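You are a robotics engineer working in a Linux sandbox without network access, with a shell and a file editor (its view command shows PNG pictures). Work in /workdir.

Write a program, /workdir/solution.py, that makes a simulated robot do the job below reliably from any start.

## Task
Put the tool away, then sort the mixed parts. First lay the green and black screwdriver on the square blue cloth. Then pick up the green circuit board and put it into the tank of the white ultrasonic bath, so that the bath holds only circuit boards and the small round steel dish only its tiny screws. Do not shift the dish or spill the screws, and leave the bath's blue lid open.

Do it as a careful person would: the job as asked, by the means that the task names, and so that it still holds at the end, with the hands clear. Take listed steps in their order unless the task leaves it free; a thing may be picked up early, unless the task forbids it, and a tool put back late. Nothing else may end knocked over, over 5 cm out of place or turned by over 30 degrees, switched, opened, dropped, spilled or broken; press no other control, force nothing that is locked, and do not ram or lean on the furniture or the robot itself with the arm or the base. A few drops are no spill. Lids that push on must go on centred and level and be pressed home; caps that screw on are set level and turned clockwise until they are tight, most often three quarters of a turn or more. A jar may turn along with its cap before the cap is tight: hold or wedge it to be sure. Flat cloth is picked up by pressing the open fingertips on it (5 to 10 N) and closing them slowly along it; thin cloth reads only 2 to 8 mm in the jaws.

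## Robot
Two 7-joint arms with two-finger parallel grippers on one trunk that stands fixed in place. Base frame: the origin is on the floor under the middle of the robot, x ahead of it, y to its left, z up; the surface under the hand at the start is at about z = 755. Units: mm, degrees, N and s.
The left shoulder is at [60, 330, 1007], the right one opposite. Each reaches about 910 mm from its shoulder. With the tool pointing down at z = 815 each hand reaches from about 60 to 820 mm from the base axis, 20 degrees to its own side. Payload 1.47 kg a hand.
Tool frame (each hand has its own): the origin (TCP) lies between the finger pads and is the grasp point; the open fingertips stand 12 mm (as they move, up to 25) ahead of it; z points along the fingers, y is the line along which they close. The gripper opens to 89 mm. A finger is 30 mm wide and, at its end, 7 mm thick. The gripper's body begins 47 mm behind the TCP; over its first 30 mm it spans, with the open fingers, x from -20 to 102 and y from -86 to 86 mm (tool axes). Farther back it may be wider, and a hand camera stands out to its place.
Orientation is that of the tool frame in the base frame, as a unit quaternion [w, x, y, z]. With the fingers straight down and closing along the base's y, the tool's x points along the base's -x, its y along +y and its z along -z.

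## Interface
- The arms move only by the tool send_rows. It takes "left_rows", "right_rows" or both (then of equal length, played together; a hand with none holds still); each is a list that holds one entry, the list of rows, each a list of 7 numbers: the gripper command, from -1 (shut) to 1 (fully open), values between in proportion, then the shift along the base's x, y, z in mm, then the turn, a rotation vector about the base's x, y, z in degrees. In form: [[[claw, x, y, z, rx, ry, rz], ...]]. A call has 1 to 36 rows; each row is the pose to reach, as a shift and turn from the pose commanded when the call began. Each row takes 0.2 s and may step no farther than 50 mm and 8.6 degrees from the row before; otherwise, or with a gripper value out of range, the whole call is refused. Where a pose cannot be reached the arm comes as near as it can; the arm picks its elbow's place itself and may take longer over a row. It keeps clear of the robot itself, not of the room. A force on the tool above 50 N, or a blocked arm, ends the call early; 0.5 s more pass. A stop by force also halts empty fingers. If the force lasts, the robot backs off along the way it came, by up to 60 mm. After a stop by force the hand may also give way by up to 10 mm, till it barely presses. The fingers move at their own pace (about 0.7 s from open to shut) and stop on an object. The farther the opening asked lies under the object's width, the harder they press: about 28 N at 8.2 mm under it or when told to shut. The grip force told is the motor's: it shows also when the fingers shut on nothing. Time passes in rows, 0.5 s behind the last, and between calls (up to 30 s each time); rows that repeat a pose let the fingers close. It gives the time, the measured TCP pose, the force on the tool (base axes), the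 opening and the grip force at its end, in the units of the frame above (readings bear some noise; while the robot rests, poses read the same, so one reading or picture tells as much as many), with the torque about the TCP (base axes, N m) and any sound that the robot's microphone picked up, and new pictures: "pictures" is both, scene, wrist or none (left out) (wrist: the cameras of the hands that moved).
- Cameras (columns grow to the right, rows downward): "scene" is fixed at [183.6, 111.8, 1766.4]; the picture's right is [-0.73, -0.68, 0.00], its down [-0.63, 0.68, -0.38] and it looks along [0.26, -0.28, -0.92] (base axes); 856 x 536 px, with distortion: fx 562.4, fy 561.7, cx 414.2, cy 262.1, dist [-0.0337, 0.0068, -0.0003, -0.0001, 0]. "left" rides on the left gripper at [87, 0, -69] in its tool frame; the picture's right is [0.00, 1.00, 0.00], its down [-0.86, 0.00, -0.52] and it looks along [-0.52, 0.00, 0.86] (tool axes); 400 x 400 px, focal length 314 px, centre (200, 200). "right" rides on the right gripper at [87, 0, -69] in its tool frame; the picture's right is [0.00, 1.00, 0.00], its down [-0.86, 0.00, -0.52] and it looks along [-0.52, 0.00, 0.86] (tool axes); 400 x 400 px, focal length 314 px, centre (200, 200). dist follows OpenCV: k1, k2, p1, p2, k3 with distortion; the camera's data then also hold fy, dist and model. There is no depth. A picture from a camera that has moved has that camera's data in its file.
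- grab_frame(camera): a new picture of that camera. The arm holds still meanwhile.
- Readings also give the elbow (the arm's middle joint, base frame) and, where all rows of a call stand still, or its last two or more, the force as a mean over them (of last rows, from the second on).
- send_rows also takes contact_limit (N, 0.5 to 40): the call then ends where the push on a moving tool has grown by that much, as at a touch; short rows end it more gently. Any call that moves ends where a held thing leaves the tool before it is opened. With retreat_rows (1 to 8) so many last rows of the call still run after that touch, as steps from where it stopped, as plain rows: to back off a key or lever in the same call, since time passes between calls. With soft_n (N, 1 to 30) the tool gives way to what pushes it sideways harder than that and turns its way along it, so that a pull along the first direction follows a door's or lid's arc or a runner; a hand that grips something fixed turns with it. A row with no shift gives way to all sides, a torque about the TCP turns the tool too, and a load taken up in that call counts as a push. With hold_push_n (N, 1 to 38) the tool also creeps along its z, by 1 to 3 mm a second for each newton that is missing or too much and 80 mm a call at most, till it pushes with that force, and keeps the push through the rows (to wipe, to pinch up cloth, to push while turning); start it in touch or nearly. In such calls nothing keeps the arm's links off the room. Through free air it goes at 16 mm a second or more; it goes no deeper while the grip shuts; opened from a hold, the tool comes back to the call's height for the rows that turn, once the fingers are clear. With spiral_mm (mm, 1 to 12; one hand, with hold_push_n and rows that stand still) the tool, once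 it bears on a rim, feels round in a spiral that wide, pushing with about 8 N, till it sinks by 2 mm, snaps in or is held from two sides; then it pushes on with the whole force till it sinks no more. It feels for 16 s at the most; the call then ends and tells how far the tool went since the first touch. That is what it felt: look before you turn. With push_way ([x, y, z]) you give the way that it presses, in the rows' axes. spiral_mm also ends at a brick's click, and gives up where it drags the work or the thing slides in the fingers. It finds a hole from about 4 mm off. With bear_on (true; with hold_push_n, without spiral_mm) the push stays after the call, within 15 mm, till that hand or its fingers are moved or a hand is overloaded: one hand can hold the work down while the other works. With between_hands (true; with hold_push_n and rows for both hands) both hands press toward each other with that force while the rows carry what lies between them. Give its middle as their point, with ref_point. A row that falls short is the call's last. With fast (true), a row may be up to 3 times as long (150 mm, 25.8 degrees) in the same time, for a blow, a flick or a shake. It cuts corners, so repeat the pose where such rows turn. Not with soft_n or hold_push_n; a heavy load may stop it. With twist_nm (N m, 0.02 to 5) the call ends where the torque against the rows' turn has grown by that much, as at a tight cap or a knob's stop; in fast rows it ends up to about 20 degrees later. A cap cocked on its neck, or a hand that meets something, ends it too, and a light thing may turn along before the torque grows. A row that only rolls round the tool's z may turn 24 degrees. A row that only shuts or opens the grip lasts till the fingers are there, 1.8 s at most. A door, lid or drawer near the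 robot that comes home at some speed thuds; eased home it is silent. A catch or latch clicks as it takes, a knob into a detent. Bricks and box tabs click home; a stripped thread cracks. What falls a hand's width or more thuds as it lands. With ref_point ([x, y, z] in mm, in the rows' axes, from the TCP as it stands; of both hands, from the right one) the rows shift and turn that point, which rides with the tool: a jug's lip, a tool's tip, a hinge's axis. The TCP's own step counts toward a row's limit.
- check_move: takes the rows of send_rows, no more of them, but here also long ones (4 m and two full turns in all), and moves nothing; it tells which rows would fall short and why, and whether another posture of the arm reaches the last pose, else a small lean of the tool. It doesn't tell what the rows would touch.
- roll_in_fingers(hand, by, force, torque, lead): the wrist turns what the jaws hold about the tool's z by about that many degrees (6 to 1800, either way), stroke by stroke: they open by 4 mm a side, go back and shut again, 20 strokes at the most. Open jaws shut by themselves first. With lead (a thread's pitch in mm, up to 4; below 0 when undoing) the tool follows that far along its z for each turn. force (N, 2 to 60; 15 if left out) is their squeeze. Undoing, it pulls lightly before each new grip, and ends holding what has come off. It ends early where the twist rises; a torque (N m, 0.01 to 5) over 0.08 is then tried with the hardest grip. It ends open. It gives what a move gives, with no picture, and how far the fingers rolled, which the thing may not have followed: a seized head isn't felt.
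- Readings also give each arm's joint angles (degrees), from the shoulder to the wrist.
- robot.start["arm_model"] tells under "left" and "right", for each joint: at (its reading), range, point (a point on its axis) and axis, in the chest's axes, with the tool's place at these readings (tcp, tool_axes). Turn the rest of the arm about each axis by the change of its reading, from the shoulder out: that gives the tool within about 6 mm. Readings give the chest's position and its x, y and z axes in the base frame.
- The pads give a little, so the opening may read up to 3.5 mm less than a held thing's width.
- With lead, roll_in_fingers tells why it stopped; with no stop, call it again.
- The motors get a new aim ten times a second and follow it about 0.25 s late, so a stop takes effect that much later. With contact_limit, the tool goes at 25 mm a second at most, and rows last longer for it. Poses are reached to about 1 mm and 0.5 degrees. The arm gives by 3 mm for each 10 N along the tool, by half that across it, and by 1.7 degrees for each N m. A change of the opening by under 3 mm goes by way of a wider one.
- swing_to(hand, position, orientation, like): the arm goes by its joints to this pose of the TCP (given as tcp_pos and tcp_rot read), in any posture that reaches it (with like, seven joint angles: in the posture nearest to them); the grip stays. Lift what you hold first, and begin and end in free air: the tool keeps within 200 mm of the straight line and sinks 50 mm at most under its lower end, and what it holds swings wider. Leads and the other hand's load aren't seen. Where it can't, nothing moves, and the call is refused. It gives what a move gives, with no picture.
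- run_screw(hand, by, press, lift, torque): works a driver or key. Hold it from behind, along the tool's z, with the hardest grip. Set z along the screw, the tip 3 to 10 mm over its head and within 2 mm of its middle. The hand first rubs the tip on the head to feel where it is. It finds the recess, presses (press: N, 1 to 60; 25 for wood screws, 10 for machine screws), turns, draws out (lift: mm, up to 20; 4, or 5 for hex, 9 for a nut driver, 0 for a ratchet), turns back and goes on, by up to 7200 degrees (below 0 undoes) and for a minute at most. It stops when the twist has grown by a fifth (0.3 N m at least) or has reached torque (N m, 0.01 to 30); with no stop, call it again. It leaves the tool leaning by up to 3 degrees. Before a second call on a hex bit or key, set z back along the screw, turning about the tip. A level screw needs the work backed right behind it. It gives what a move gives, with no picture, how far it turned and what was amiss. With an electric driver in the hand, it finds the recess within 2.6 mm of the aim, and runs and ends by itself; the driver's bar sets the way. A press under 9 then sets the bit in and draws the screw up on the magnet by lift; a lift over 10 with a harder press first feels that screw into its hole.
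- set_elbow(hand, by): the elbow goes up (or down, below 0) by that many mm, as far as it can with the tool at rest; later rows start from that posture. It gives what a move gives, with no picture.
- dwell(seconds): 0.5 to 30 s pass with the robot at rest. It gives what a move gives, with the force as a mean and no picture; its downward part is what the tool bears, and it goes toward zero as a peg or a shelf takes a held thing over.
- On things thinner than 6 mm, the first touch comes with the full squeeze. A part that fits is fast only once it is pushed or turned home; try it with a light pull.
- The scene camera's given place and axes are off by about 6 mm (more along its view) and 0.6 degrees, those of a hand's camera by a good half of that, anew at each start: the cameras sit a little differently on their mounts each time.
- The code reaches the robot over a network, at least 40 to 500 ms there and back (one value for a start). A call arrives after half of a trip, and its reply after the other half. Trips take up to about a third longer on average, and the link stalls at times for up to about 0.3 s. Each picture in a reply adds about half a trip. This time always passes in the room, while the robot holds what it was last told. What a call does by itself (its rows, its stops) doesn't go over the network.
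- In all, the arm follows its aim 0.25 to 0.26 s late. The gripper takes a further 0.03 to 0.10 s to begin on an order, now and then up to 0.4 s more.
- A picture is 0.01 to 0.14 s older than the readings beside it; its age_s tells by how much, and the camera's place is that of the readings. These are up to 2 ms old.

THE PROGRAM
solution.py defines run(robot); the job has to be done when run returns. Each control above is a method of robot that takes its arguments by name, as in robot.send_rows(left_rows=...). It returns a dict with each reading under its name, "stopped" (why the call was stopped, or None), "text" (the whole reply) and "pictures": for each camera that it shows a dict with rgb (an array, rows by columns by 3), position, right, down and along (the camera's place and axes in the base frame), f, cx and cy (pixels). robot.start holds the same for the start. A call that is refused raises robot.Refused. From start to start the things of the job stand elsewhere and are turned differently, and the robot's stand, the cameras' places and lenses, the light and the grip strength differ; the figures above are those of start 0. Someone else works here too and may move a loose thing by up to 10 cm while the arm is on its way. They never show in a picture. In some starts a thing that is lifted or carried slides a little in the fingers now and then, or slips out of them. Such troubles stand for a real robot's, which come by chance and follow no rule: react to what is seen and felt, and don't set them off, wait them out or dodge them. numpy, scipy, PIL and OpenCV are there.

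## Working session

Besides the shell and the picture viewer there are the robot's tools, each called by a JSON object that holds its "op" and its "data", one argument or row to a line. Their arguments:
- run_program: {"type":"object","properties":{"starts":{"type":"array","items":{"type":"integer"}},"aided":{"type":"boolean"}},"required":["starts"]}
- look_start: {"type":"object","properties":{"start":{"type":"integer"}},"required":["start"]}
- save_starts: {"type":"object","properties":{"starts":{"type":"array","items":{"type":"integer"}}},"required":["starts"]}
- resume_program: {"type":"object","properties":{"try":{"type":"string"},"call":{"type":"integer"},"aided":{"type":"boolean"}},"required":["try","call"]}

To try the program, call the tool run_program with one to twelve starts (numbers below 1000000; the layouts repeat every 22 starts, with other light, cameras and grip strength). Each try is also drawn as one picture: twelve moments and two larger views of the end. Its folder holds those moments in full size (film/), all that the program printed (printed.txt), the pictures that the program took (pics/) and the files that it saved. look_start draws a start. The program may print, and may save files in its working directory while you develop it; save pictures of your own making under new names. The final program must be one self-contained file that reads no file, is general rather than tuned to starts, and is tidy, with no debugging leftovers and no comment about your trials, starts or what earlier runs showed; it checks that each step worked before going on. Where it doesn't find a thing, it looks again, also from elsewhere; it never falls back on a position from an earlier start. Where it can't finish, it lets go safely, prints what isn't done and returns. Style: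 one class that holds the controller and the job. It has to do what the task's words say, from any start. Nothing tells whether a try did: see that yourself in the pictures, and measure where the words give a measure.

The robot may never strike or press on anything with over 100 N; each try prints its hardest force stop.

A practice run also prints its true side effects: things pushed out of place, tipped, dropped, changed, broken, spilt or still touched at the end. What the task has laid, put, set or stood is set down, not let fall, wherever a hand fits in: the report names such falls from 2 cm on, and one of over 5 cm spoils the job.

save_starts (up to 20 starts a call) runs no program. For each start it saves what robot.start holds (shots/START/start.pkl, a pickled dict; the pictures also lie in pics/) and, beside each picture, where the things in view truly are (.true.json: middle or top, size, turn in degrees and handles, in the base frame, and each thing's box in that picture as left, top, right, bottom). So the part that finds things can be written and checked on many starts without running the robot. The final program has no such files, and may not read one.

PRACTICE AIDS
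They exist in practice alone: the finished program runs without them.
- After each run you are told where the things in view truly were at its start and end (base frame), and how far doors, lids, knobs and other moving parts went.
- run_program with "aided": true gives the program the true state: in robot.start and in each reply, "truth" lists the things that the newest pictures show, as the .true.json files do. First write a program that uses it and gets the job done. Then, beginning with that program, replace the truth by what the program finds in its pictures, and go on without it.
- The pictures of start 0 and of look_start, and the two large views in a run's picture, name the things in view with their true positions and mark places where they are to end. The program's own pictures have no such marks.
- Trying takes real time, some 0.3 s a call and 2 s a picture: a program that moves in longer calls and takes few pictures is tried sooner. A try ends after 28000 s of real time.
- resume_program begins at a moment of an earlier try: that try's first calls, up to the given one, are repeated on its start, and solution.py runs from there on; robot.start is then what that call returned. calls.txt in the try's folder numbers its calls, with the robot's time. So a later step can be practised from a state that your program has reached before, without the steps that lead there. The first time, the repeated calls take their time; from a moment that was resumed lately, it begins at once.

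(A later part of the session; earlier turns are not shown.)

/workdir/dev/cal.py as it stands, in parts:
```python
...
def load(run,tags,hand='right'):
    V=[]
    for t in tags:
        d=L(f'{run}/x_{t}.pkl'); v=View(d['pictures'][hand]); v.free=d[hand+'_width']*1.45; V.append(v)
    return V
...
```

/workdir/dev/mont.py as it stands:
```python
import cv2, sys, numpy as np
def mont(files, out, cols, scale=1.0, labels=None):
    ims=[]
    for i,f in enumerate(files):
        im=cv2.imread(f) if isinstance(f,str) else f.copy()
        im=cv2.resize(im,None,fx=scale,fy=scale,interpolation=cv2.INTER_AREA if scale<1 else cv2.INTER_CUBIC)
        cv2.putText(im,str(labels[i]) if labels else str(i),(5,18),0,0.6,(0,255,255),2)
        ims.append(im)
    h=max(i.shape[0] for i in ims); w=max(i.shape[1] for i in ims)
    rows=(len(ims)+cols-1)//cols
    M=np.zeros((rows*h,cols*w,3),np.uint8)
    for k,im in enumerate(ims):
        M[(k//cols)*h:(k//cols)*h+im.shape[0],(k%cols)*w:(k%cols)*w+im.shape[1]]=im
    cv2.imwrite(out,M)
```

View /workdir/dev/m1.png

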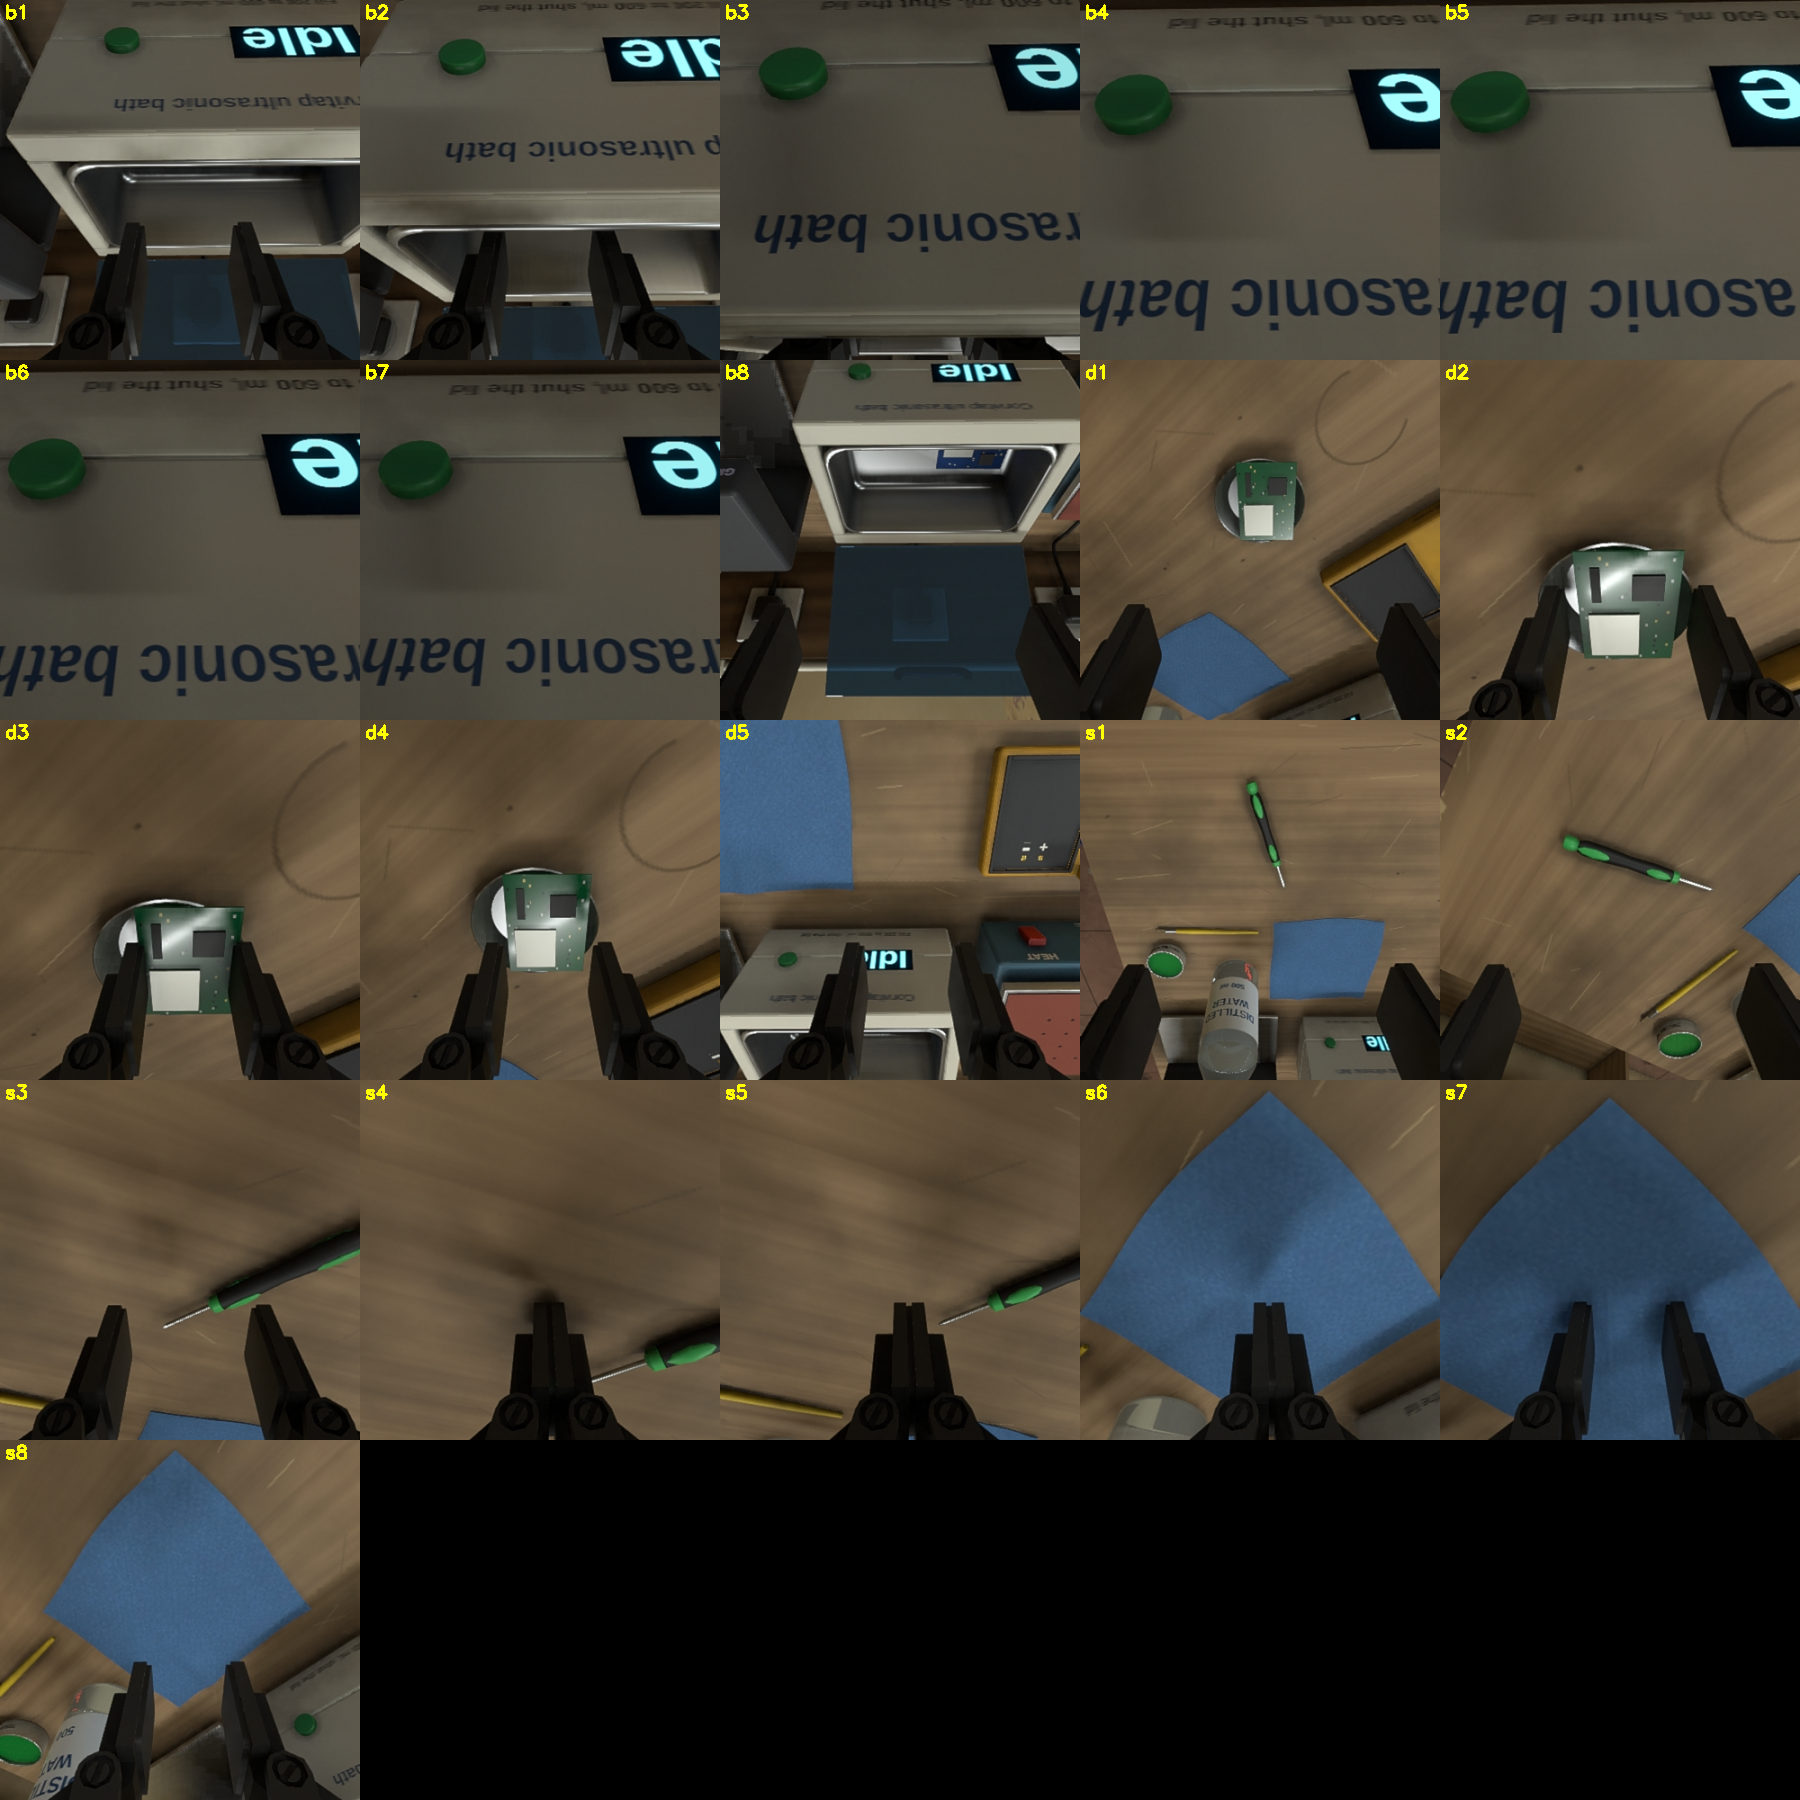

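```bash
cd /workdir; cat > dev/summ2.py <<'E'
import pickle, json, glob, os
import numpy as np
for s in range(22):
    d=pickle.load(open(f'shots/{s}/start.pkl','rb'))
    T={}
    for f in glob.glob(f'shots/{s}/pics/*.true.json'):
        for x in json.load(open(f))['things']: T[x['name']]=x
    def c(n):
        x=T.get(n); 
        return '-' if x is None else '%d,%d/%s'%(x['centre'][0],x['centre'][1],int(x['yaw']) if 'yaw' in x else '')
    print(s,'L',np.round(d['left_tcp_pos']).astype(int),'R',np.round(d['right_tcp_pos']).astype(int),np.round(d['right_joint angles']).astype(int),'sd',c('green precision screwdriver'),'cl',c('blue cleaning cloth'),'bd',c('green circuit board'),'di',c('steel screw dish'),'ba',c('ultrasonic bath'))
d=pickle.load(open('shots/0/start.pkl','rb')); print(d['arm_model']['right']); print(d.keys())
E
python dev/summ2.py
```

```text
0 L [ 380   95 1116] R [ 317 -230 1157] [  64  -41  -24  116  -16  102 -138] sd 310,-201/60 cl 572,-157/ bd 432,35/141 di 430,30/90 ba 750,-90/-90
1 L [ 385   73 1174] R [ 420 -255 1169] [  84  -33  -47  100  -24  103 -143] sd 442,-189/88 cl 622,-107/ bd 482,85/141 di 480,80/90 ba 800,-40/-90
2 L [ 421  192 1083] R [ 361 -152 1085] [  58  -27  -21  121  -10   84 -140] sd 437,-138/18 cl 622,-57/ bd 482,135/141 di 480,130/90 ba 800,10/-90
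3 L [ 384   79 1184] R [ 320 -226 1173] [  65  -39  -24  112  -15  104 -138] sd 408,-345/98 cl 622,-157/ bd 482,35/141 di 480,30/90 ba 800,-90/-90
4 L [ 380   94 1170] R [ 304 -246 1154] [  62  -45  -23  119  -16  103 -138] sd 364,-317/-79 cl 622,-157/ bd 482,35/141 di 480,30/90 ba 800,-90/-90
5 L [ 381   89 1127] R [ 402 -229 1106] [  78  -36  -43  115  -23   92 -140] sd 415,-253/-90 cl 622,-107/ bd 482,85/141 di 480,80/90 ba 800,-40/-90
6 L [ 420  194 1087] R [ 355 -166 1096] [  57  -29  -20  121  -10   87 -140] sd 400,-200/-116 cl 622,-57/ bd 482,135/141 di 480,130/90 ba 800,10/-90
7 L [ 389   47 1055] R [ 383 -346 1098] [-57 -40  36 122  22  92 153] sd 386,-296/43 cl 572,-157/ bd 432,35/141 di 430,30/90 ba 750,-90/-90
8 L [ 317   48 1176] R [ 315 -233 1161] [  64  -41  -24  116  -16  103 -138] sd 377,-296/-1 cl 622,-107/ bd 482,85/141 di 480,80/90 ba 800,-40/-90
9 L [ 371  126 1106] R [ 358 -158 1102] [  62  -28  -23  119  -11   88 -139] sd 405,-158/-91 cl 572,-57/ bd 432,135/141 di 430,130/90 ba 750,10/-90
10 L [ 375  114 1152] R [ 354 -168 1145] [  69  -30  -28  111  -13   96 -136] sd 396,-82/5 cl 572,-107/ bd 432,85/141 di 430,80/90 ba 750,-40/-90
11 L [ 358  158 1125] R [ 366 -140 1164] [  61  -22  -21  104   -8   96 -140] sd 358,-123/88 cl 572,-57/ bd 432,135/141 di 430,130/90 ba 750,10/-90
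12 L [ 365  143 1114] R [ 348 -180 1150] [  65  -31  -25  112  -13   97 -138] sd 467,-96/-59 cl 622,-107/ bd 482,85/141 di 480,80/90 ba 800,-40/-90
13 L [ 365  143 1081] R [ 432 -167 1077] [  82  -23  -48  113  -17   83 -141] sd 360,111/129 cl 622,-107/ bd 482,85/141 di 480,80/90 ba 800,-40/-90
14 L [ 378  100 1174] R [ 377 -268 1111] [  74  -44  -39  119  -26   97 -140] sd 430,-318/-47 cl 622,-107/ bd 482,85/141 di 480,80/90 ba 800,-40/-90
15 L [ 385   73 1096] R [ 331 -210 1160] [  65  -37  -25  113  -15  100 -138] sd 301,-293/115 cl 572,-157/ bd 432,35/141 di 430,30/90 ba 750,-90/-90
16 L [ 373  118 1085] R [ 359 -157 1098] [  58  -28  -20  120   -9   86 -140] sd 422,-82/115 cl 572,-107/ bd 432,85/141 di 430,80/90 ba 750,-40/-90
17 L [ 384   80 1112] R [ 338 -198 1179] [  67  -33  -26  108  -14  102 -138] sd 295,-214/-22 cl 572,-157/ bd 432,35/141 di 430,30/90 ba 750,-90/-90
18 L [ 344  188 1145] R [ 362 -151 1099] [  58  -26  -20  119   -9   86 -140] sd 330,63/-50 cl 572,-107/ bd 432,85/141 di 430,80/90 ba 750,-40/-90
19 L [ 374  114 1085] R [ 360 -153 1106] [  62  -27  -23  118  -10   88 -139] sd 305,-25/-160 cl 572,-107/ bd 432,85/141 di 430,80/90 ba 750,-40/-90
20 L [ 368  133 1151] R [ 350 -175 1155] [  70  -31  -27  110  -14   98 -136] sd 495,-130/-80 cl 622,-57/ bd 482,135/141 di 480,130/90 ba 800,10/-90
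21 L [ 385   72 1106] R [ 348 -305 1117] [  66  -50  -34  122  -26  101 -143] sd 378,-351/-160 cl 572,-157/ bd 432,35/141 di 430,30/90 ba 750,-90/-90
{'at': [63.73, -41.1, -23.68, 116.08, -15.64, 102.11, -137.93], 'range': [[-175.0, 175.0], [-116.0, 118.0], [-175.0, 175.0], [-3.0, 181.0], [-175.0, 175.0], [-95.0, 178.0], [-175.0, 175.0]], 'point': [[60.0, -330.0, 0.0], [60.0, -330.0, 0.0], [-25.2, -502.7, 220.8], [9.7, -479.6, 252.4], [260.7, -281.1, 397.1], [260.7, -281.1, 397.1], [317.0, -230.2, 300.1]], 'axis': [[0.0, 0.0, 1.0], [-0.8967, 0.4426, 0.0], [-0.2909, -0.5895, 0.7536], [-0.6873, 0.6767, 0.264], [0.7257, 0.6554, 0.2095], [-0.6703, 0.7421, 0.0004], [-0.0005, 0.0001, -1.0]], 'slides': [False, False, False, False, False, False, False], 'tcp': [317.0, -230.1, 150.3], 'tool_axes': [[-1.0, -0.0003, 0.0005], [-0.0003, 1.0, 0.0001], [-0.0005, 0.0001, -1.0]]}
dict_keys(['stopped', 'text', 'time_s', 'left_tcp_pos', 'left_tcp_rot', 'left_contact_force', 'left_ft_torque', 'left_width', 'left_finger_force', 'left_joint angles', 'left_elbow', 'right_tcp_pos', 'right_tcp_rot', 'right_contact_force', 'right_ft_torque', 'right_width', 'right_finger_force', 'right_joint angles', 'right_elbow', 'chest position', 'chest axes', 'pictures', 'arm_model'])
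```

```bash
cd /workdir; cat > dev/aided2.py <<'E'
import numpy as np, cv2, pickle
from scipy.spatial.transform import Rotation
CAMERA=np.array([87.,0,-69]); SHOULDER=np.array([60.,-330]); SAFE=1040
def U(a): return np.array([np.cos(np.radians(a)),np.sin(np.radians(a)),0])
def wrap(a,p=360): return (a+p/2)%p-p/2
def orient(h,l): return Rotation.from_euler('xyz',[180,-l,h],degrees=True)
def tip(w): return float(np.interp(w,[0,20,42,56,70,89],[24.4,25.2,23.9,21.7,18.4,12.2]))
SD='green precision screwdriver'; BD='green circuit board'; DI='steel screw dish'
class Lost(Exception): pass
class J:
    def __init__(s,robot):
        s.r=robot; s.last=robot.start; s.w=89; s.views={}; s.lines=[]; s.T={}; s.got(robot.start); s.aim=s.meas()
    def note(s,*a): s.lines.append(' '.join(map(str,a)))
    def got(s,rep):
        s.last=rep
        t=rep.get('truth') or []
        if isinstance(t,dict): t=t.get('things',t)
        for x in t: s.T[x['name']]=x
    def rot(s):
        return Rotation.from_quat(np.roll(s.last['right_tcp_rot'],-1))
    def meas(s):
        x=s.rot().apply([1,0,0])
        return np.r_[s.last['right_tcp_pos'],np.degrees(np.arctan2(x[1],x[0])),np.degrees(np.arcsin(x[2]))]
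    def rep(s,what,goal):
        e=s.meas()-goal; e[3]=wrap(e[3])
        s.note('%-6s t=%5.1f'%(what,s.last['time_s']),goal.round().astype(int),'err',e.round(1),'q',np.round(s.last['right_joint angles']).astype(int),'w',s.last['right_width'],'F',s.last['right_contact_force'],(s.last['stopped'] or '')[:70])
    def move(s,p=None,h=None,l=None,w=None,step=40,hold=0,**kw):
        goal=s.aim.copy()
        if p is not None: goal[:3]=p
        if h is not None: goal[3]=h
        if l is not None: goal[4]=l
        if w is not None: s.w=w
        d=goal-s.aim; n=max(1,int(np.ceil(max(np.linalg.norm(d[:3])/step,np.linalg.norm(d[3:])/8))))
        path=[s.aim+d*k/n for k in range(1,n+1)]+[goal]*hold
        while path:
            part,path=path[:20],path[20:]
            back=orient(*s.aim[3:]).inv()
            rows=[[s.w/44.5-1,*map(float,q[:3]-s.aim[:3]),*map(float,(orient(*q[3:])*back).as_rotvec(degrees=True))] for q in part]
            s.got(s.r.send_rows(right_rows=[rows],**kw))
            if s.last['stopped']:
                m=s.meas(); m[3]=s.aim[3]+wrap(m[3]-s.aim[3])
                if not d[3:].any(): m[3:]=s.aim[3:]
                s.aim=m; break
            s.aim=part[-1]
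        s.rep('move',goal)
        return not s.last['stopped']
    def settle(s,tol=.7):
        goal=s.aim.copy()
        for _ in range(3):
            e=goal[:3]-s.meas()[:3]
            if np.abs(e).max()<tol: break
            s.aim[:3]=goal[:3]-e; s.move(goal[:3],hold=2)
    def swing(s,p,h,l):
        az=np.degrees(np.arctan2(*(p[:2]-SHOULDER)[::-1]))
        like=[az,15,0,100,0,70,float(np.clip(wrap(az-h),-150,150))]
        s.got(s.r.swing_to(hand='right',position=list(map(float,p)),orientation=list(map(float,np.roll(orient(h,l).as_quat(),1))),like=like))
        s.aim=np.r_[p,h,l].astype(float); s.rep('swing',s.aim)
    def travel(s,p,h,l):
        p=np.array(p,float)
        if s.aim[2]<SAFE: s.move([*s.aim[:2],SAFE])
        s.swing(np.r_[p[:2],max(p[2],SAFE)],h,l)
        s.move(p,hold=2)
    def view(s,tag):
        rep=s.r.grab_frame(camera='right')
        t=rep.get('truth') or []
        if isinstance(t,dict): t=t.get('things',t)
        for x in t: s.T[x['name']]=x
        s.views[tag]=dict(pic=rep['pictures']['right'],tcp=s.last['right_tcp_pos'],rot=s.last['right_tcp_rot'],width=s.last['right_width'],truth=dict(s.T))
    def eye(s,target,dist,h,l):
        r=orient(h,l); return np.array(target,float)-r.apply(CAMERA+dist*np.array([-.62,0,.78])*0+dist*np.array([-.43,0,.9]))
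    def carry(s,name,*a,**k):
        s.move(*a,**k)
        if s.last['right_width']<(4 if name==SD else 57) or 'left the tool' in (s.last['stopped'] or ''):
            s.move(hold=3,pictures='both'); s.note('LOST',s.T[name]); print('LOST',name,s.aim.round(),s.T[name]['centre']); raise Lost
    def job(s):
        d=np.array([330,450,1100])-s.last['left_tcp_pos']
        s.got(s.r.send_rows(left_rows=[[[1,*map(float,d*k/10),0,0,0] for k in range(1,11)]]))
        for i,(x,y,h,l) in enumerate([(400,-250,-70,15),(660,-220,0,31),(660,80,30,31),(400,120,100,15),(420,-80,150,0),(420,-80,-20,10)]):
            s.travel(s.eye([x,y,755],420,h,l),h,l); s.view('v%d'%i)
        ba=np.array(s.T['ultrasonic bath']['centre']); cl=np.array(s.T['blue cleaning cloth']['centre'])
        for attempt in range(3):
          try:
            sd=s.T[SD]
            for k in range(6):
                g=np.array(sd['centre'])-14*U(sd['yaw']); 
                h=(sd['yaw']-60)%180+60 if k==0 else s.aim[3]+wrap(sd['yaw']-s.aim[3],180)
                if k==0: s.travel([g[0],g[1],900],h,0)
                else: s.move([g[0],g[1],820],h,hold=2)
                s.view('s%d_%d'%(attempt,k)); n=s.T[SD]
                if n['centre']!=sd['centre']: s.note('MOVED',k,sd['centre'],n['centre'],n['yaw']); print('moved',k)
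                elif k: break
                sd=n
            s.move([g[0],g[1],790],w=36); s.move(s.aim[:3]-[0,0,25],step=2,contact_limit=3); s.move(s.aim[:3]+[0,0,1.5],hold=1)
            s.carry(SD,w=0,hold=1); s.carry(SD,s.aim[:3]+[0,0,30],step=10,hold=1); s.view('sh%d'%attempt)
            q7=s.last['right_joint angles'][6]; h1=min((135+360*k for k in(-1,0,1)),key=lambda a:abs(q7-(a-s.aim[3])))
            p=cl-14*U(sd['yaw']+h1-s.aim[3])
            s.carry(SD,[p[0]-140,p[1],810],h1,step=25); s.carry(SD,[p[0],p[1],810],step=25,hold=1); s.view('sc%d'%attempt)
            s.carry(SD,[p[0],p[1],770],step=2,contact_limit=2)
            s.move(s.aim[:3]+[0,0,.5],w=18,hold=4); s.move([p[0],p[1],830],step=10); s.move([p[0],p[1],960],w=89,hold=2); s.view('sr')
            break
          except Lost:
            s.move(s.aim[:3]+[0,0,150],w=89,hold=2); s.view('sl%d'%attempt)
        for i,(h,l,dx) in enumerate([(0,31,0),(0,50,0),(35,40,0)]):
            s.travel(s.eye(ba+[0,0,55],280,h,l),h,l); s.view('b%d'%i)
        try:
            bd=s.T[BD]; di=np.array(s.T[DI]['centre']); h=bd['yaw']-90; g=di+32*U(h)
            for i,(dh,l,dist) in enumerate([(120,0,220),(-100,10,220),(40,25,220),(0,25,180)]):
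                p=s.eye(di,dist,h+dh,l)
                if i==0: s.travel(p,h+dh,l)
                else: s.move(p,h+dh,l,hold=2)
                s.view('d%d'%i)
            s.move([g[0],g[1],815],h,0,w=78,hold=2); s.settle(); s.view('d4')
            if s.T[BD]['centre']!=bd['centre']: print('BOARD MOVED',s.T[BD]); raise Lost
            s.move([g[0],g[1],761+tip(62)],step=4,hold=2); s.settle(); s.view('d5')
            s.carry(BD,w=50,hold=2); s.carry(BD,s.aim[:3]+[0,0,15],step=4); s.carry(BD,s.aim[:3]+[0,0,15],hold=2); s.view('dh')
            s.carry(BD,[ba[0]-190,ba[1]+40,815],0,step=20)
            lean=34; x=ba[0]+12; yy=ba[1]-14
            s.carry(BD,[x-130,yy,925],0,lean,step=20)
            s.carry(BD,[x-10,yy,915],step=20,hold=1); s.view('t0')
            s.carry(BD,[x,yy,865],step=8,contact_limit=4)
            s.carry(BD,[x,yy,825],step=1.5,contact_limit=2,pictures='scene'); s.view('t1')
            s.move(w=67,hold=2)
            s.move([x-25,yy,920],step=8,contact_limit=8); s.view('t2')
            s.travel(s.eye(ba+[0,0,55],280,0,31),0,31); s.move(w=89,hold=3); s.view('t3')
            s.note(s.T[BD],ba)
            s.travel(s.eye(di,260,h,25),h,25); s.view('e0')
        except Lost: pass
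def run(robot):
    j=J(robot)
    try: j.job()
    finally:
        open('log.txt','w').write('\n'.join(j.lines)+'\n'); pickle.dump(j.views,open('views.pkl','wb'))
E
cp dev/aided2.py solution.py
```

```text
(no output)
```

{"op": "run_program", "data": {
  "starts": [64],
  "aided": true
}}

```text
start 64: the program ran to its end; ended at 117 s after 73 calls; force stops 0; side effects: green circuit board was let fall 4 cm into its place; picture: runs/008_start64/film.png
truly, at the start (base frame, mm): green precision screwdriver middle [495.0, -130.0, 761.0], turned -80.0 degrees; blue cleaning cloth middle [622.0, -57.0, 756.0]; green circuit board middle [482.0, 135.0, 772.0], turned 141.0 degrees; ultrasonic bath middle [800.0, 10.0, 810.0], turned -90.0 degrees; steel screw dish middle [480.0, 130.0, 763.0], turned 90.0 degrees; blue bottle cap middle [645.0, -185.0, 938.0], turned -90.0 degrees; test button middle [600.0, 240.0, 775.0], slid to -0.0 (shut 0.0, open 2.0); battery tester middle [620.0, 200.0, 782.0], turned -90.0 degrees; distilled water bottle middle [645.0, -185.0, 849.0], turned -90.0 degrees
truly, at the end (base frame, mm): green precision screwdriver middle [619.0, -56.0, 762.0], turned -45.0 degrees; blue cleaning cloth middle [622.0, -57.0, 756.0]; green circuit board middle [571.0, 67.0, 756.0], turned 129.0 degrees; ultrasonic bath middle [800.0, 10.0, 810.0], turned -90.0 degrees; bath start button middle [732.0, -45.0, 809.0], slid to -0.0 (shut 0.0, open 2.0); battery tester middle [620.0, 200.0, 782.0], turned -90.0 degrees; steel screw dish middle [480.0, 130.0, 763.0], turned 90.0 degrees; heat switch middle [722.0, 174.0, 790.0], turned to -12.0 degrees (shut -12.0, open 12.0); blue circuit board middle [800.0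, 45.0, 810.0], turned 90.0 degrees; test button middle [600.0, 240.0, 775.0], slid to -0.0 (shut 0.0, open 2.0); distilled water bottle middle [645.0, -185.0, 849.0], turned -90.0 degrees; blue bottle cap middle [645.0, -185.0, 938.0], turned -90.0 degrees; screen warming plate middle [800.0, 240.0, 798.0], turned -90.0 degrees; yellow mask brush middle [563.0, -219.0, 758.0], turned -92.0 degrees; bath lid middle [885.0, 10.0, 934.0], turned to 105.0 degrees (shut 0.0, open 105.0); wireless charging pad middle [630.0, 350.0, 770.0], turned -90.0 degrees
truly, parts that move: test button slides from 0 (shut) to 2 (open) mm: -0 at the start, -0 to -0 on the way, -0 at the end; press lid turns from 0 (shut) to 110 (open) degrees: -4 at the start, -4 to -4 on the way, -4 at the end; uv start button slides from 0 (shut) to 2 (open) mm: -0 at the start, -0 to -0 on the way, -0 at the end; bath start button slides from 0 (shut) to 2 (open) mm: -0 at the start, -0 to -0 on the way, -0 at the end; bath lid turns from 0 (shut) to 105 (open) degrees: 105 at the start, 105 to 105 on the way, 105 at the end; heat switch turns from -12 (shut) to 12 (open) degrees: -12 at the start, -12 to -12 on the way, -12 at the end; top bench pedestal drawer slides from 0 (shut) to 455 (open) mm: 0 at the start, 0 to 0 on the way, 0 at the end
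LOST green circuit board [611.  50. 815.   0.   0.] [571.0, 67.0, 756.0]
```

```bash
cd /workdir; cut -c1-210 runs/008_start64/log.txt
```

```text
swing  t=  8.0 [ 404 -260 1078  -70   15] err [ 0.  -0.1  0.  -0.1 -0.1] q [ 16 -26   4 125 -13  81  92] w 88.9 F [-0.2, -0.6, -0.5] 
move   t=  9.3 [ 404 -260 1078  -70   15] err [ 0.  -0.3  0.1  0.1 -0.1] q [ 16 -26   4 125 -13  81  92] w 88.9 F [0.9, -0.3, -0.9] 
swing  t= 11.8 [ 581 -220 1068    0   31] err [ 0.2 -0.5 -0.2 -0.1  0.1] q [ 26 -11 -12 123 -16  38  24] w 88.9 F [0.6, -0.5, 0.5] 
move   t= 13.2 [ 581 -220 1068    0   31] err [ 0.  -0.4  0.1 -0.2  0.2] q [ 26 -11 -12 123 -16  38  25] w 88.9 F [0.1, -0.2, 1.0] 
swing  t= 15.0 [ 592   41 1068   30   31] err [-0.8  1.3 -0.9  0.2 -0.4] q [ 16  12  21  98 -12  40  13] w 88.9 F [0.2, 0.1, 0.1] 
move   t= 16.4 [ 592   41 1068   30   31] err [-0.3 -0.3  0.1  0.1 -0.1] q [ 16  12  21  99 -11  40  12] w 88.9 F [0.1, 0.0, -0.2] 
swing  t= 18.8 [ 398  130 1078  100   15] err [-0.5 -0.3  0.  -0.1  0. ] q [ 46  10   4  90  12  71 -53] w 88.9 F [-0.2, 0.6, 0.7] 
move   t= 20.1 [ 398  130 1078  100   15] err [ 0.2 -0.4  0.3 -0.3 -0.1] q [ 46  10   4  90  12  71 -53] w 88.9 F [0.1, 0.2, 1.0] 
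swing  t= 22.3 [ 339  -33 1064  150    0] err [-0.2  0.1  0.5 -0.   0.1] q [  44  -14    2  116    1   78 -104] w 88.9 F [-0.3, -0.2, 0.0] 
move   t= 23.6 [ 339  -33 1064  150    0] err [-0.2  0.4  0.1 -0.1  0.2] q [  44  -14    3  116    1   78 -104] w 88.9 F [0.4, -0.1, 0.1] 
swing  t= 27.9 [ 456  -93 1076  -20   10] err [ 0.7 -0.   0.  -0.2  0. ] q [ 30  -8   4 110  -8  73  57] w 88.9 F [0.1, -0.6, -0.5] 
move   t= 29.2 [ 456  -93 1076  -20   10] err [ 0.6  0.2 -0.2 -0.1  0. ] q [ 31  -8   4 110  -8  73  57] w 88.9 F [-0.7, 0.1, -0.3] 
swing  t= 33.0 [ 493 -116 1040  100    0] err [ 0.3 -0.4  0.4 -0.   0. ] q [ 29   1  -3 104   0  75 -74] w 88.9 F [0.4, 0.4, -0.4] 
move   t= 35.0 [ 493 -116  900  100    0] err [ 1.3 -0.6  1.3 -0.1  0. ] q [ 28   7  -2 120   0  53 -74] w 88.9 F [0.9, 0.4, 1.0] 
move   t= 36.8 [ 493 -116  820  100    0] err [ 0.7  0.1  2.4 -0.1  0. ] q [ 28  15  -2 124   1  41 -74] w 88.9 F [0.4, -0.4, 0.5] 
move   t= 38.6 [ 493 -116  790  100    0] err [ 1.   0.6  2.5 -0.   0.1] q [ 28  18  -1 126   1  36 -74] w 35.4 F [-0.7, 0.6, -0.5] 
move   t= 40.9 [ 493 -116  765  100    0] err [ 0.3  0.5 14.6 -0.  -0. ] q [ 28  20  -1 126   1  34 -74] w 35.4 F [0.1, 0.7, 0.8] stopped in row 8 (right hand): the force on the tool changed by as muc
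move   t= 42.0 [ 493 -116  781  100    0] err [ 0.1  0.   0.1 -0.   0.1] q [ 28  20  -1 126   1  34 -74] w 35.4 F [0.4, -0.3, 0.4] 
move   t= 43.5 [ 493 -116  781  100    0] err [ 0.1  0.   0.  -0.   0.1] q [ 28  20  -1 126   1  34 -74] w 11.7 F [-0.2, -0.5, 0.7] 
move   t= 45.0 [ 493 -116  811  100    0] err [-0.5 -0.8  0.  -0.  -0.1] q [ 27  16  -1 125   0  39 -74] w 11.7 F [0.8, -0.2, 0.0] 
move   t= 47.0 [472 -47 810 135   0] err [-0.2 -1.   0.7 -0.2  0. ] q [ 28  18   7 121  -3  40 -98] w 11.7 F [0.6, 0.2, -0.1] 
move   t= 49.1 [612 -47 810 135   0] err [ 0.1 -0.3 -0.8 -0.2  0. ] q [  23   39    6   88   -4   53 -105] w 11.7 F [0.4, -0.6, 0.1] 
move   t= 53.3 [612 -47 770 135   0] err [ 0.2 -0.1 11.7 -0.2  0. ] q [  24   42    4   89   -3   50 -106] w 11.7 F [0.6, -0.8, 1.4] stopped in row 16 (right hand): the force on the tool changed by as mu
move   t= 59.8 [612 -47 782 135   0] err [-0.4 -0.3 -0.4 -0.2  0. ] q [  24   41    4   89   -3   50 -106] w 17.9 F [-0.4, -0.3, 0.9] 
move   t= 61.5 [612 -47 830 135   0] err [-0.8 -0.4  1.  -0.2  0. ] q [  24   37    4   88   -3   55 -106] w 17.9 F [0.5, 0.3, -0.1] 
move   t= 63.4 [612 -47 960 135   0] err [-0.8  0.8  0.1 -0.1 -0. ] q [  23   30    6   77   -3   73 -106] w 89.0 F [0.0, -0.7, 0.2] 
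move   t= 64.8 [ 612  -47 1040  135    0] err [ 0.1  0.8 -2.7 -0.1 -0. ] q [  23   31    6   63   -3   86 -106] w 89.0 F [0.3, -0.1, -0.6] 
swing  t= 68.4 [ 734   10 1040    0   31] err [-0.5  0.4 -0.2  0.1 -0.1] q [ 44  41 -23  61   0  53  30] w 89.0 F [0.6, -0.6, -1.2] 
move   t= 69.6 [ 734   10 1039    0   31] err [ 0.1 -0.6  0.2  0.  -0.1] q [ 44  41 -23  61   0  53  30] w 89.0 F [-0.4, 0.3, 0.3] 
move   t= 70.8 [ 734   10 1040    0   31] err [ 0.1 -0.5 -0.7  0.  -0.1] q [ 44  41 -23  61   0  53  30] w 89.0 F [-1.1, -0.5, 0.1] 
swing  t= 72.6 [ 681   10 1040    0   50] err [0.1 0.2 0.4 0.2 0.2] q [ 59  24 -32  97 -36  24  63] w 89.0 F [-0.6, 0.2, -0.4] 
move   t= 73.9 [ 681   10 1008    0   50] err [-0.6 -0.7 -1.2  0.1  0.1] q [ 60  26 -34  99 -39  20  67] w 89.0 F [-0.1, -0.2, -0.4] 
move   t= 75.2 [ 681   10 1040    0   50] err [-0.3  0.9 -0.9  0.1  0.1] q [ 59  24 -32  97 -36  24  63] w 89.0 F [0.6, -0.8, 0.0] 
swing  t= 78.1 [ 725  -43 1040   35   40] err [-0.2 -0.1 -0.3 -0.1  0. ] q [ 46  27 -29  89  39  33 -38] w 89.0 F [-0.3, 0.7, 0.3] 
move   t= 79.3 [ 725  -43 1027   35   40] err [-0.1 -0.1  0.7 -0.1  0. ] q [ 45  27 -28  90  40  31 -39] w 89.0 F [0.4, 0.6, 0.5] 
move   t= 80.6 [ 725  -43 1040   35   40] err [-0.3  0.4  0.  -0.1  0. ] q [ 46  27 -29  89  39  33 -38] w 89.0 F [0.1, 0.0, -0.3] 
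swing  t= 83.1 [ 472  131 1040  171    0] err [-0.8  0.2 -0.2  0.2 -0.1] q [  48   31    0   63    0   86 -123] w 89.0 F [0.0, -0.5, -0.3] 
move   t= 85.0 [472 131 892 171   0] err [ 0.1  2.4  0.2  0.1 -0. ] q [  47   33    1   84   -1   63 -122] w 89.0 F [0.0, 1.0, 0.1] 
move   t= 92.8 [470 141 891 -49  10] err [-0.1 -0.1 -0.4  0.  -0.3] q [ 79  42 -38  80  16  68  91] w 89.0 F [-1.0, -0.6, -0.2] 
move   t= 97.8 [481  82 883  91  25] err [ 0.1  0.5 -0.2 -0.4  0.2] q [ 41  19  -1 112  34  37 -76] w 89.0 F [-0.2, 0.8, -0.5] 
move   t=100.2 [450  93 843  51  25] err [ 0.1 -0.1  0.6  0.   0. ] q [ 63  19 -14 126  24  12 -23] w 89.0 F [0.7, -0.3, -0.4] 
move   t=102.3 [500 155 815  51   0] err [ 0.6 -0.9  0.4  0.   0. ] q [ 60  47 -17  76  15  60 -11] w 77.6 F [0.0, -0.2, 0.1] 
move   t=103.6 [500 155 815  51   0] err [-0.1  0.4 -0.5 -0.1  0. ] q [ 60  47 -17  76  15  60 -11] w 77.6 F [-0.7, -1.1, -0.3] 
move   t=106.9 [500 155 781  51   0] err [-1.5  1.1 -0.5 -0.1  0. ] q [ 59  50 -16  76  15  56 -11] w 77.6 F [0.1, 0.6, 0.2] 
move   t=108.2 [500 155 781  51   0] err [ 0.7 -0.6  0.1 -0.1  0. ] q [ 59  50 -16  76  15  56 -11] w 77.6 F [0.5, 0.5, 0.6] 
move   t=110.0 [500 155 781  51   0] err [ 0.8 -0.5  0.3 -0.1  0. ] q [ 59  50 -16  76  15  56 -11] w 62.0 F [0.0, -0.4, -0.2] 
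move   t=111.5 [500 155 796  51   0] err [ 0.7 -0.2  1.7 -0.1  0.1] q [ 59  48 -16  76  14  58 -11] w 62.0 F [-0.4, 0.3, 0.6] 
move   t=112.8 [500 155 811  51   0] err [ 0.4  0.6  0.9 -0.1  0. ] q [ 60  48 -18  75  16  60 -11] w 62.0 F [-0.8, -0.5, -0.9] 
move   t=115.4 [610  50 815   0   0] err [ 0.8  0.5  0.5  0.2 -0.1] q [ 51  52 -27  69  23  64  23] w 49.8 F [-0.8, 0.3, 1.0] 
move   t=116.3 [610  50 815   0   0] err [ 0.7 -0.1  0.4  0.3 -0.1] q [ 51  52 -27  69  23  64  23] w 49.8 F [0.1, 0.5, 0.1] stopped in row 1 (right hand): the held thing left the tool; the comma
LOST {'name': 'green circuit board', 'centre': [571.0, 67.0, 756.0], 'size': [62.0, 42.0, 3.0], 'yaw': 129.0, 'tilt': 0, 'foot_top_z': [755.0, 758.0]}
```

```bash
cd /workdir; cat > dev/vm.py <<'E'
import sys,pickle; sys.path.insert(0,'dev')
from mont import mont
V=pickle.load(open(sys.argv[1]+'/views.pkl','rb'))
ks=[k for k in V if len(sys.argv)<3 or any(k.startswith(a) for a in sys.argv[2:])]
mont([V[k]['pic']['rgb'][:,:,::-1] for k in ks],'dev/m1.png',5,0.85 if len(ks)>10 else 1,ks)
E
python dev/vm.py runs/008_start64
```

```text
(no output)
```

View /workdir/dev/m1.png

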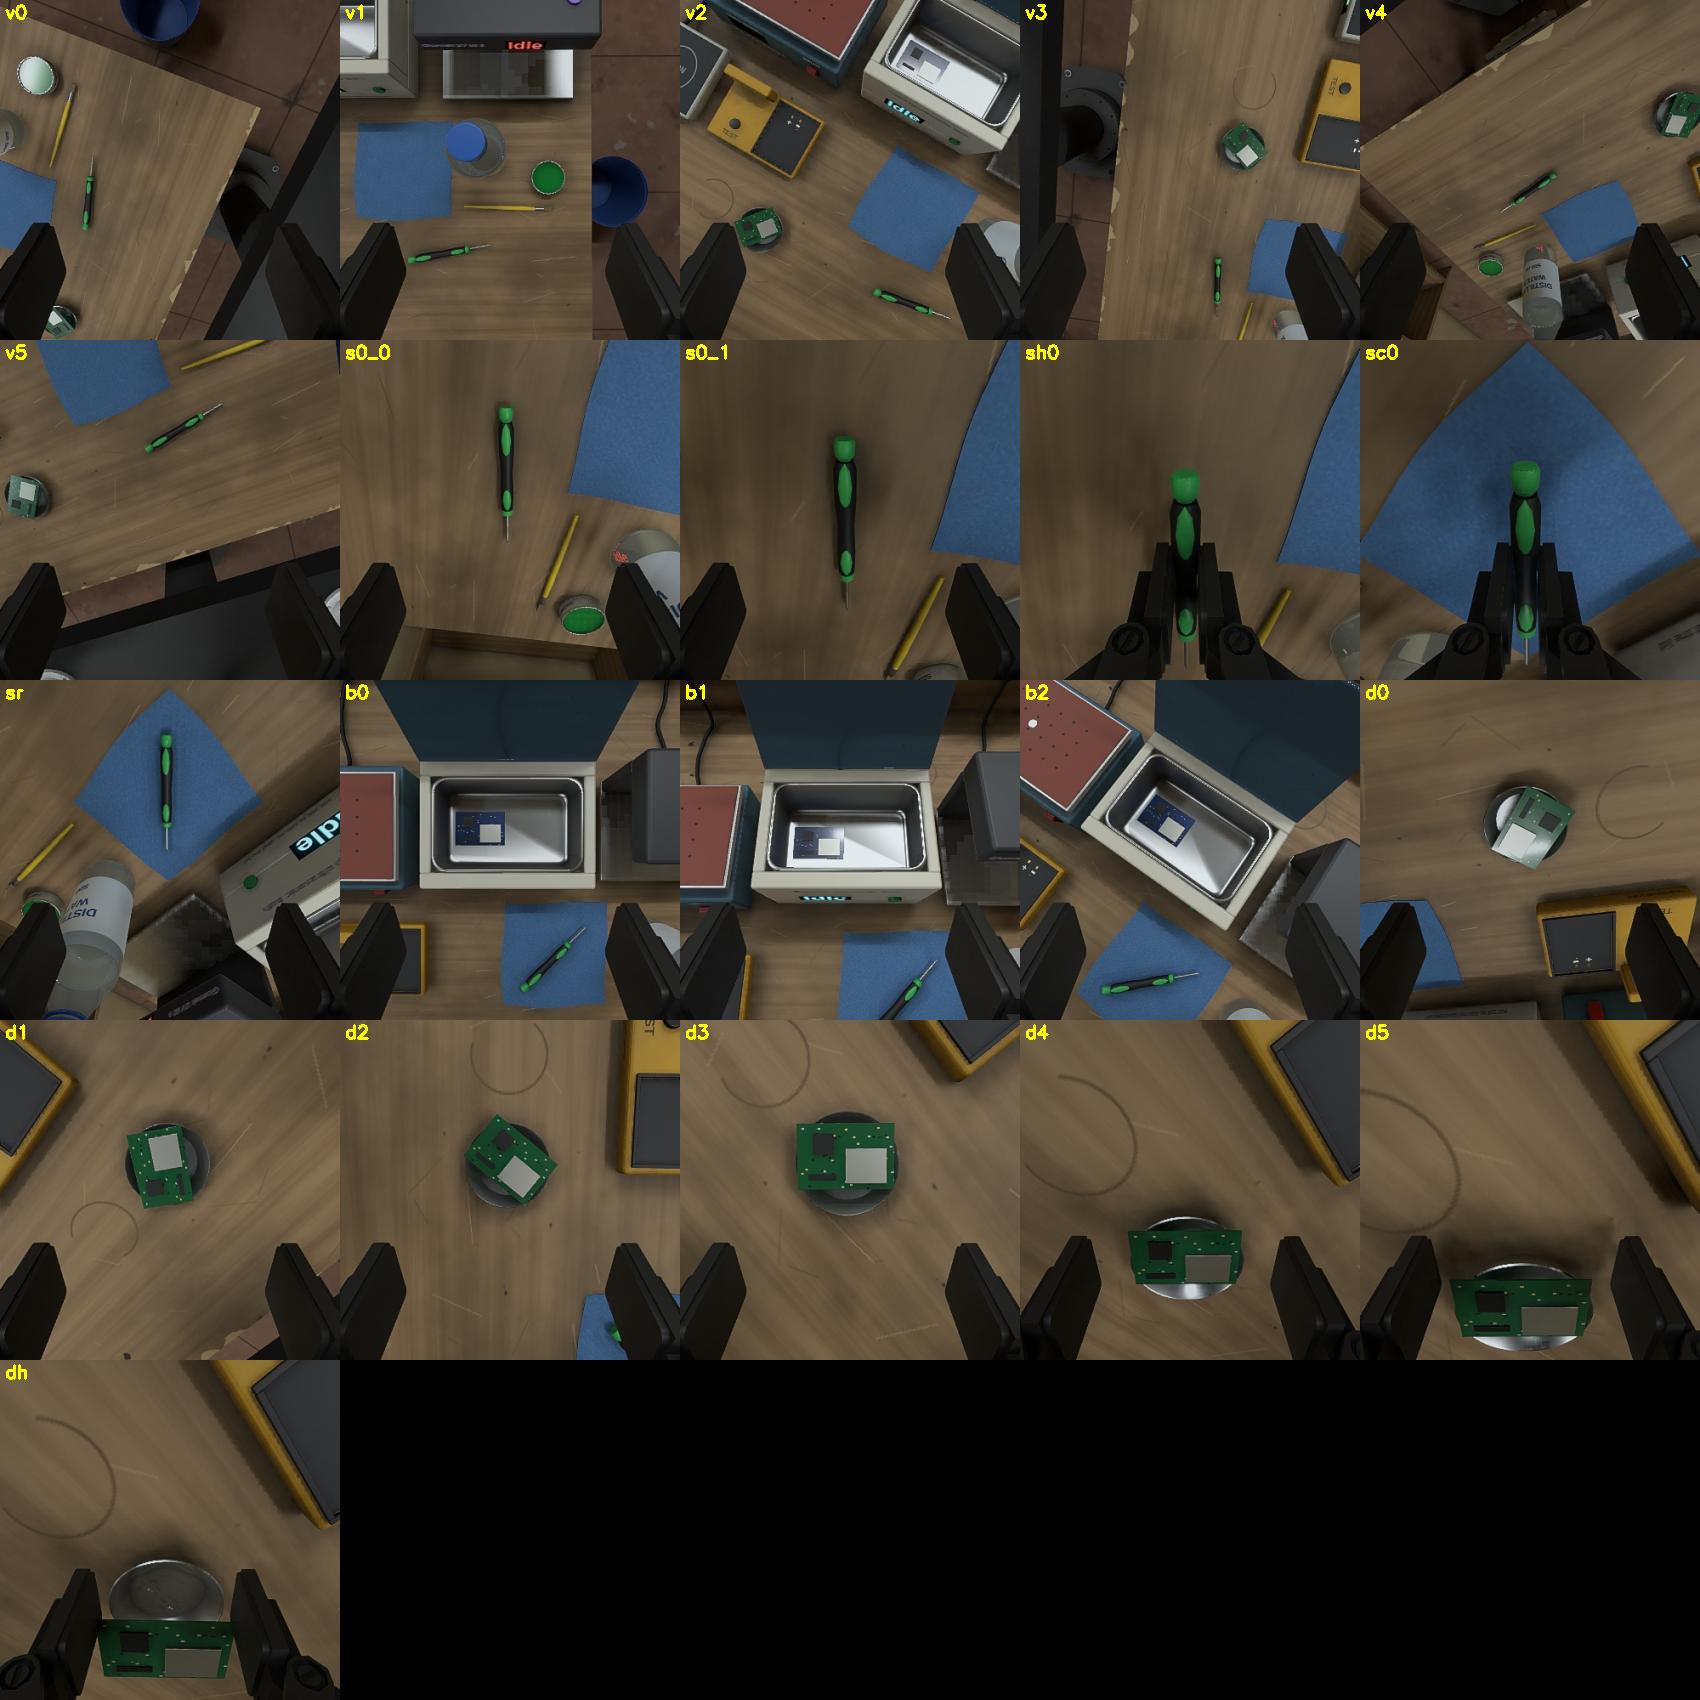

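```bash
cd /workdir; tail -12 runs/008_start64/calls.txt | cut -c1-160; python - <<'E'
s=open('dev/aided2.py').read()
s=s[:s.index('def run(robot):')]
open('dev/j2.py','w').write(s)
E
cat dev/j2.py > solution.py; cat >> solution.py <<'E'
def run(robot):
    s=J(robot); s.w=50
    def rel():
        c=s.T[BD]; print(s.last['time_s'],np.round(s.last['right_tcp_pos']),s.last['right_width'],s.last['right_finger_force'],s.rot().inv().apply(np.array(c['centre'])-s.last['right_tcp_pos']).round(1),c['yaw'],c['tilt'],s.last['stopped'])
    a=s.aim.copy(); b=np.array([610,50,815,0,0.])
    for k in range(1,11):
        g=a+(b-a)*k/10
        s.move(g[:3],g[3],pictures='wrist'); rel()
        if s.last['right_width']<57: break
E
```

```text
62 102.3 s send_rows
63 103.6 s send_rows
64 103.8 s grab_frame
65 106.9 s send_rows
66 108.2 s send_rows
67 108.4 s grab_frame
68 110.0 s send_rows
69 111.5 s send_rows
70 112.8 s send_rows
71 113.0 s grab_frame
72 115.4 s send_rows
73 116.3 s send_rows
```

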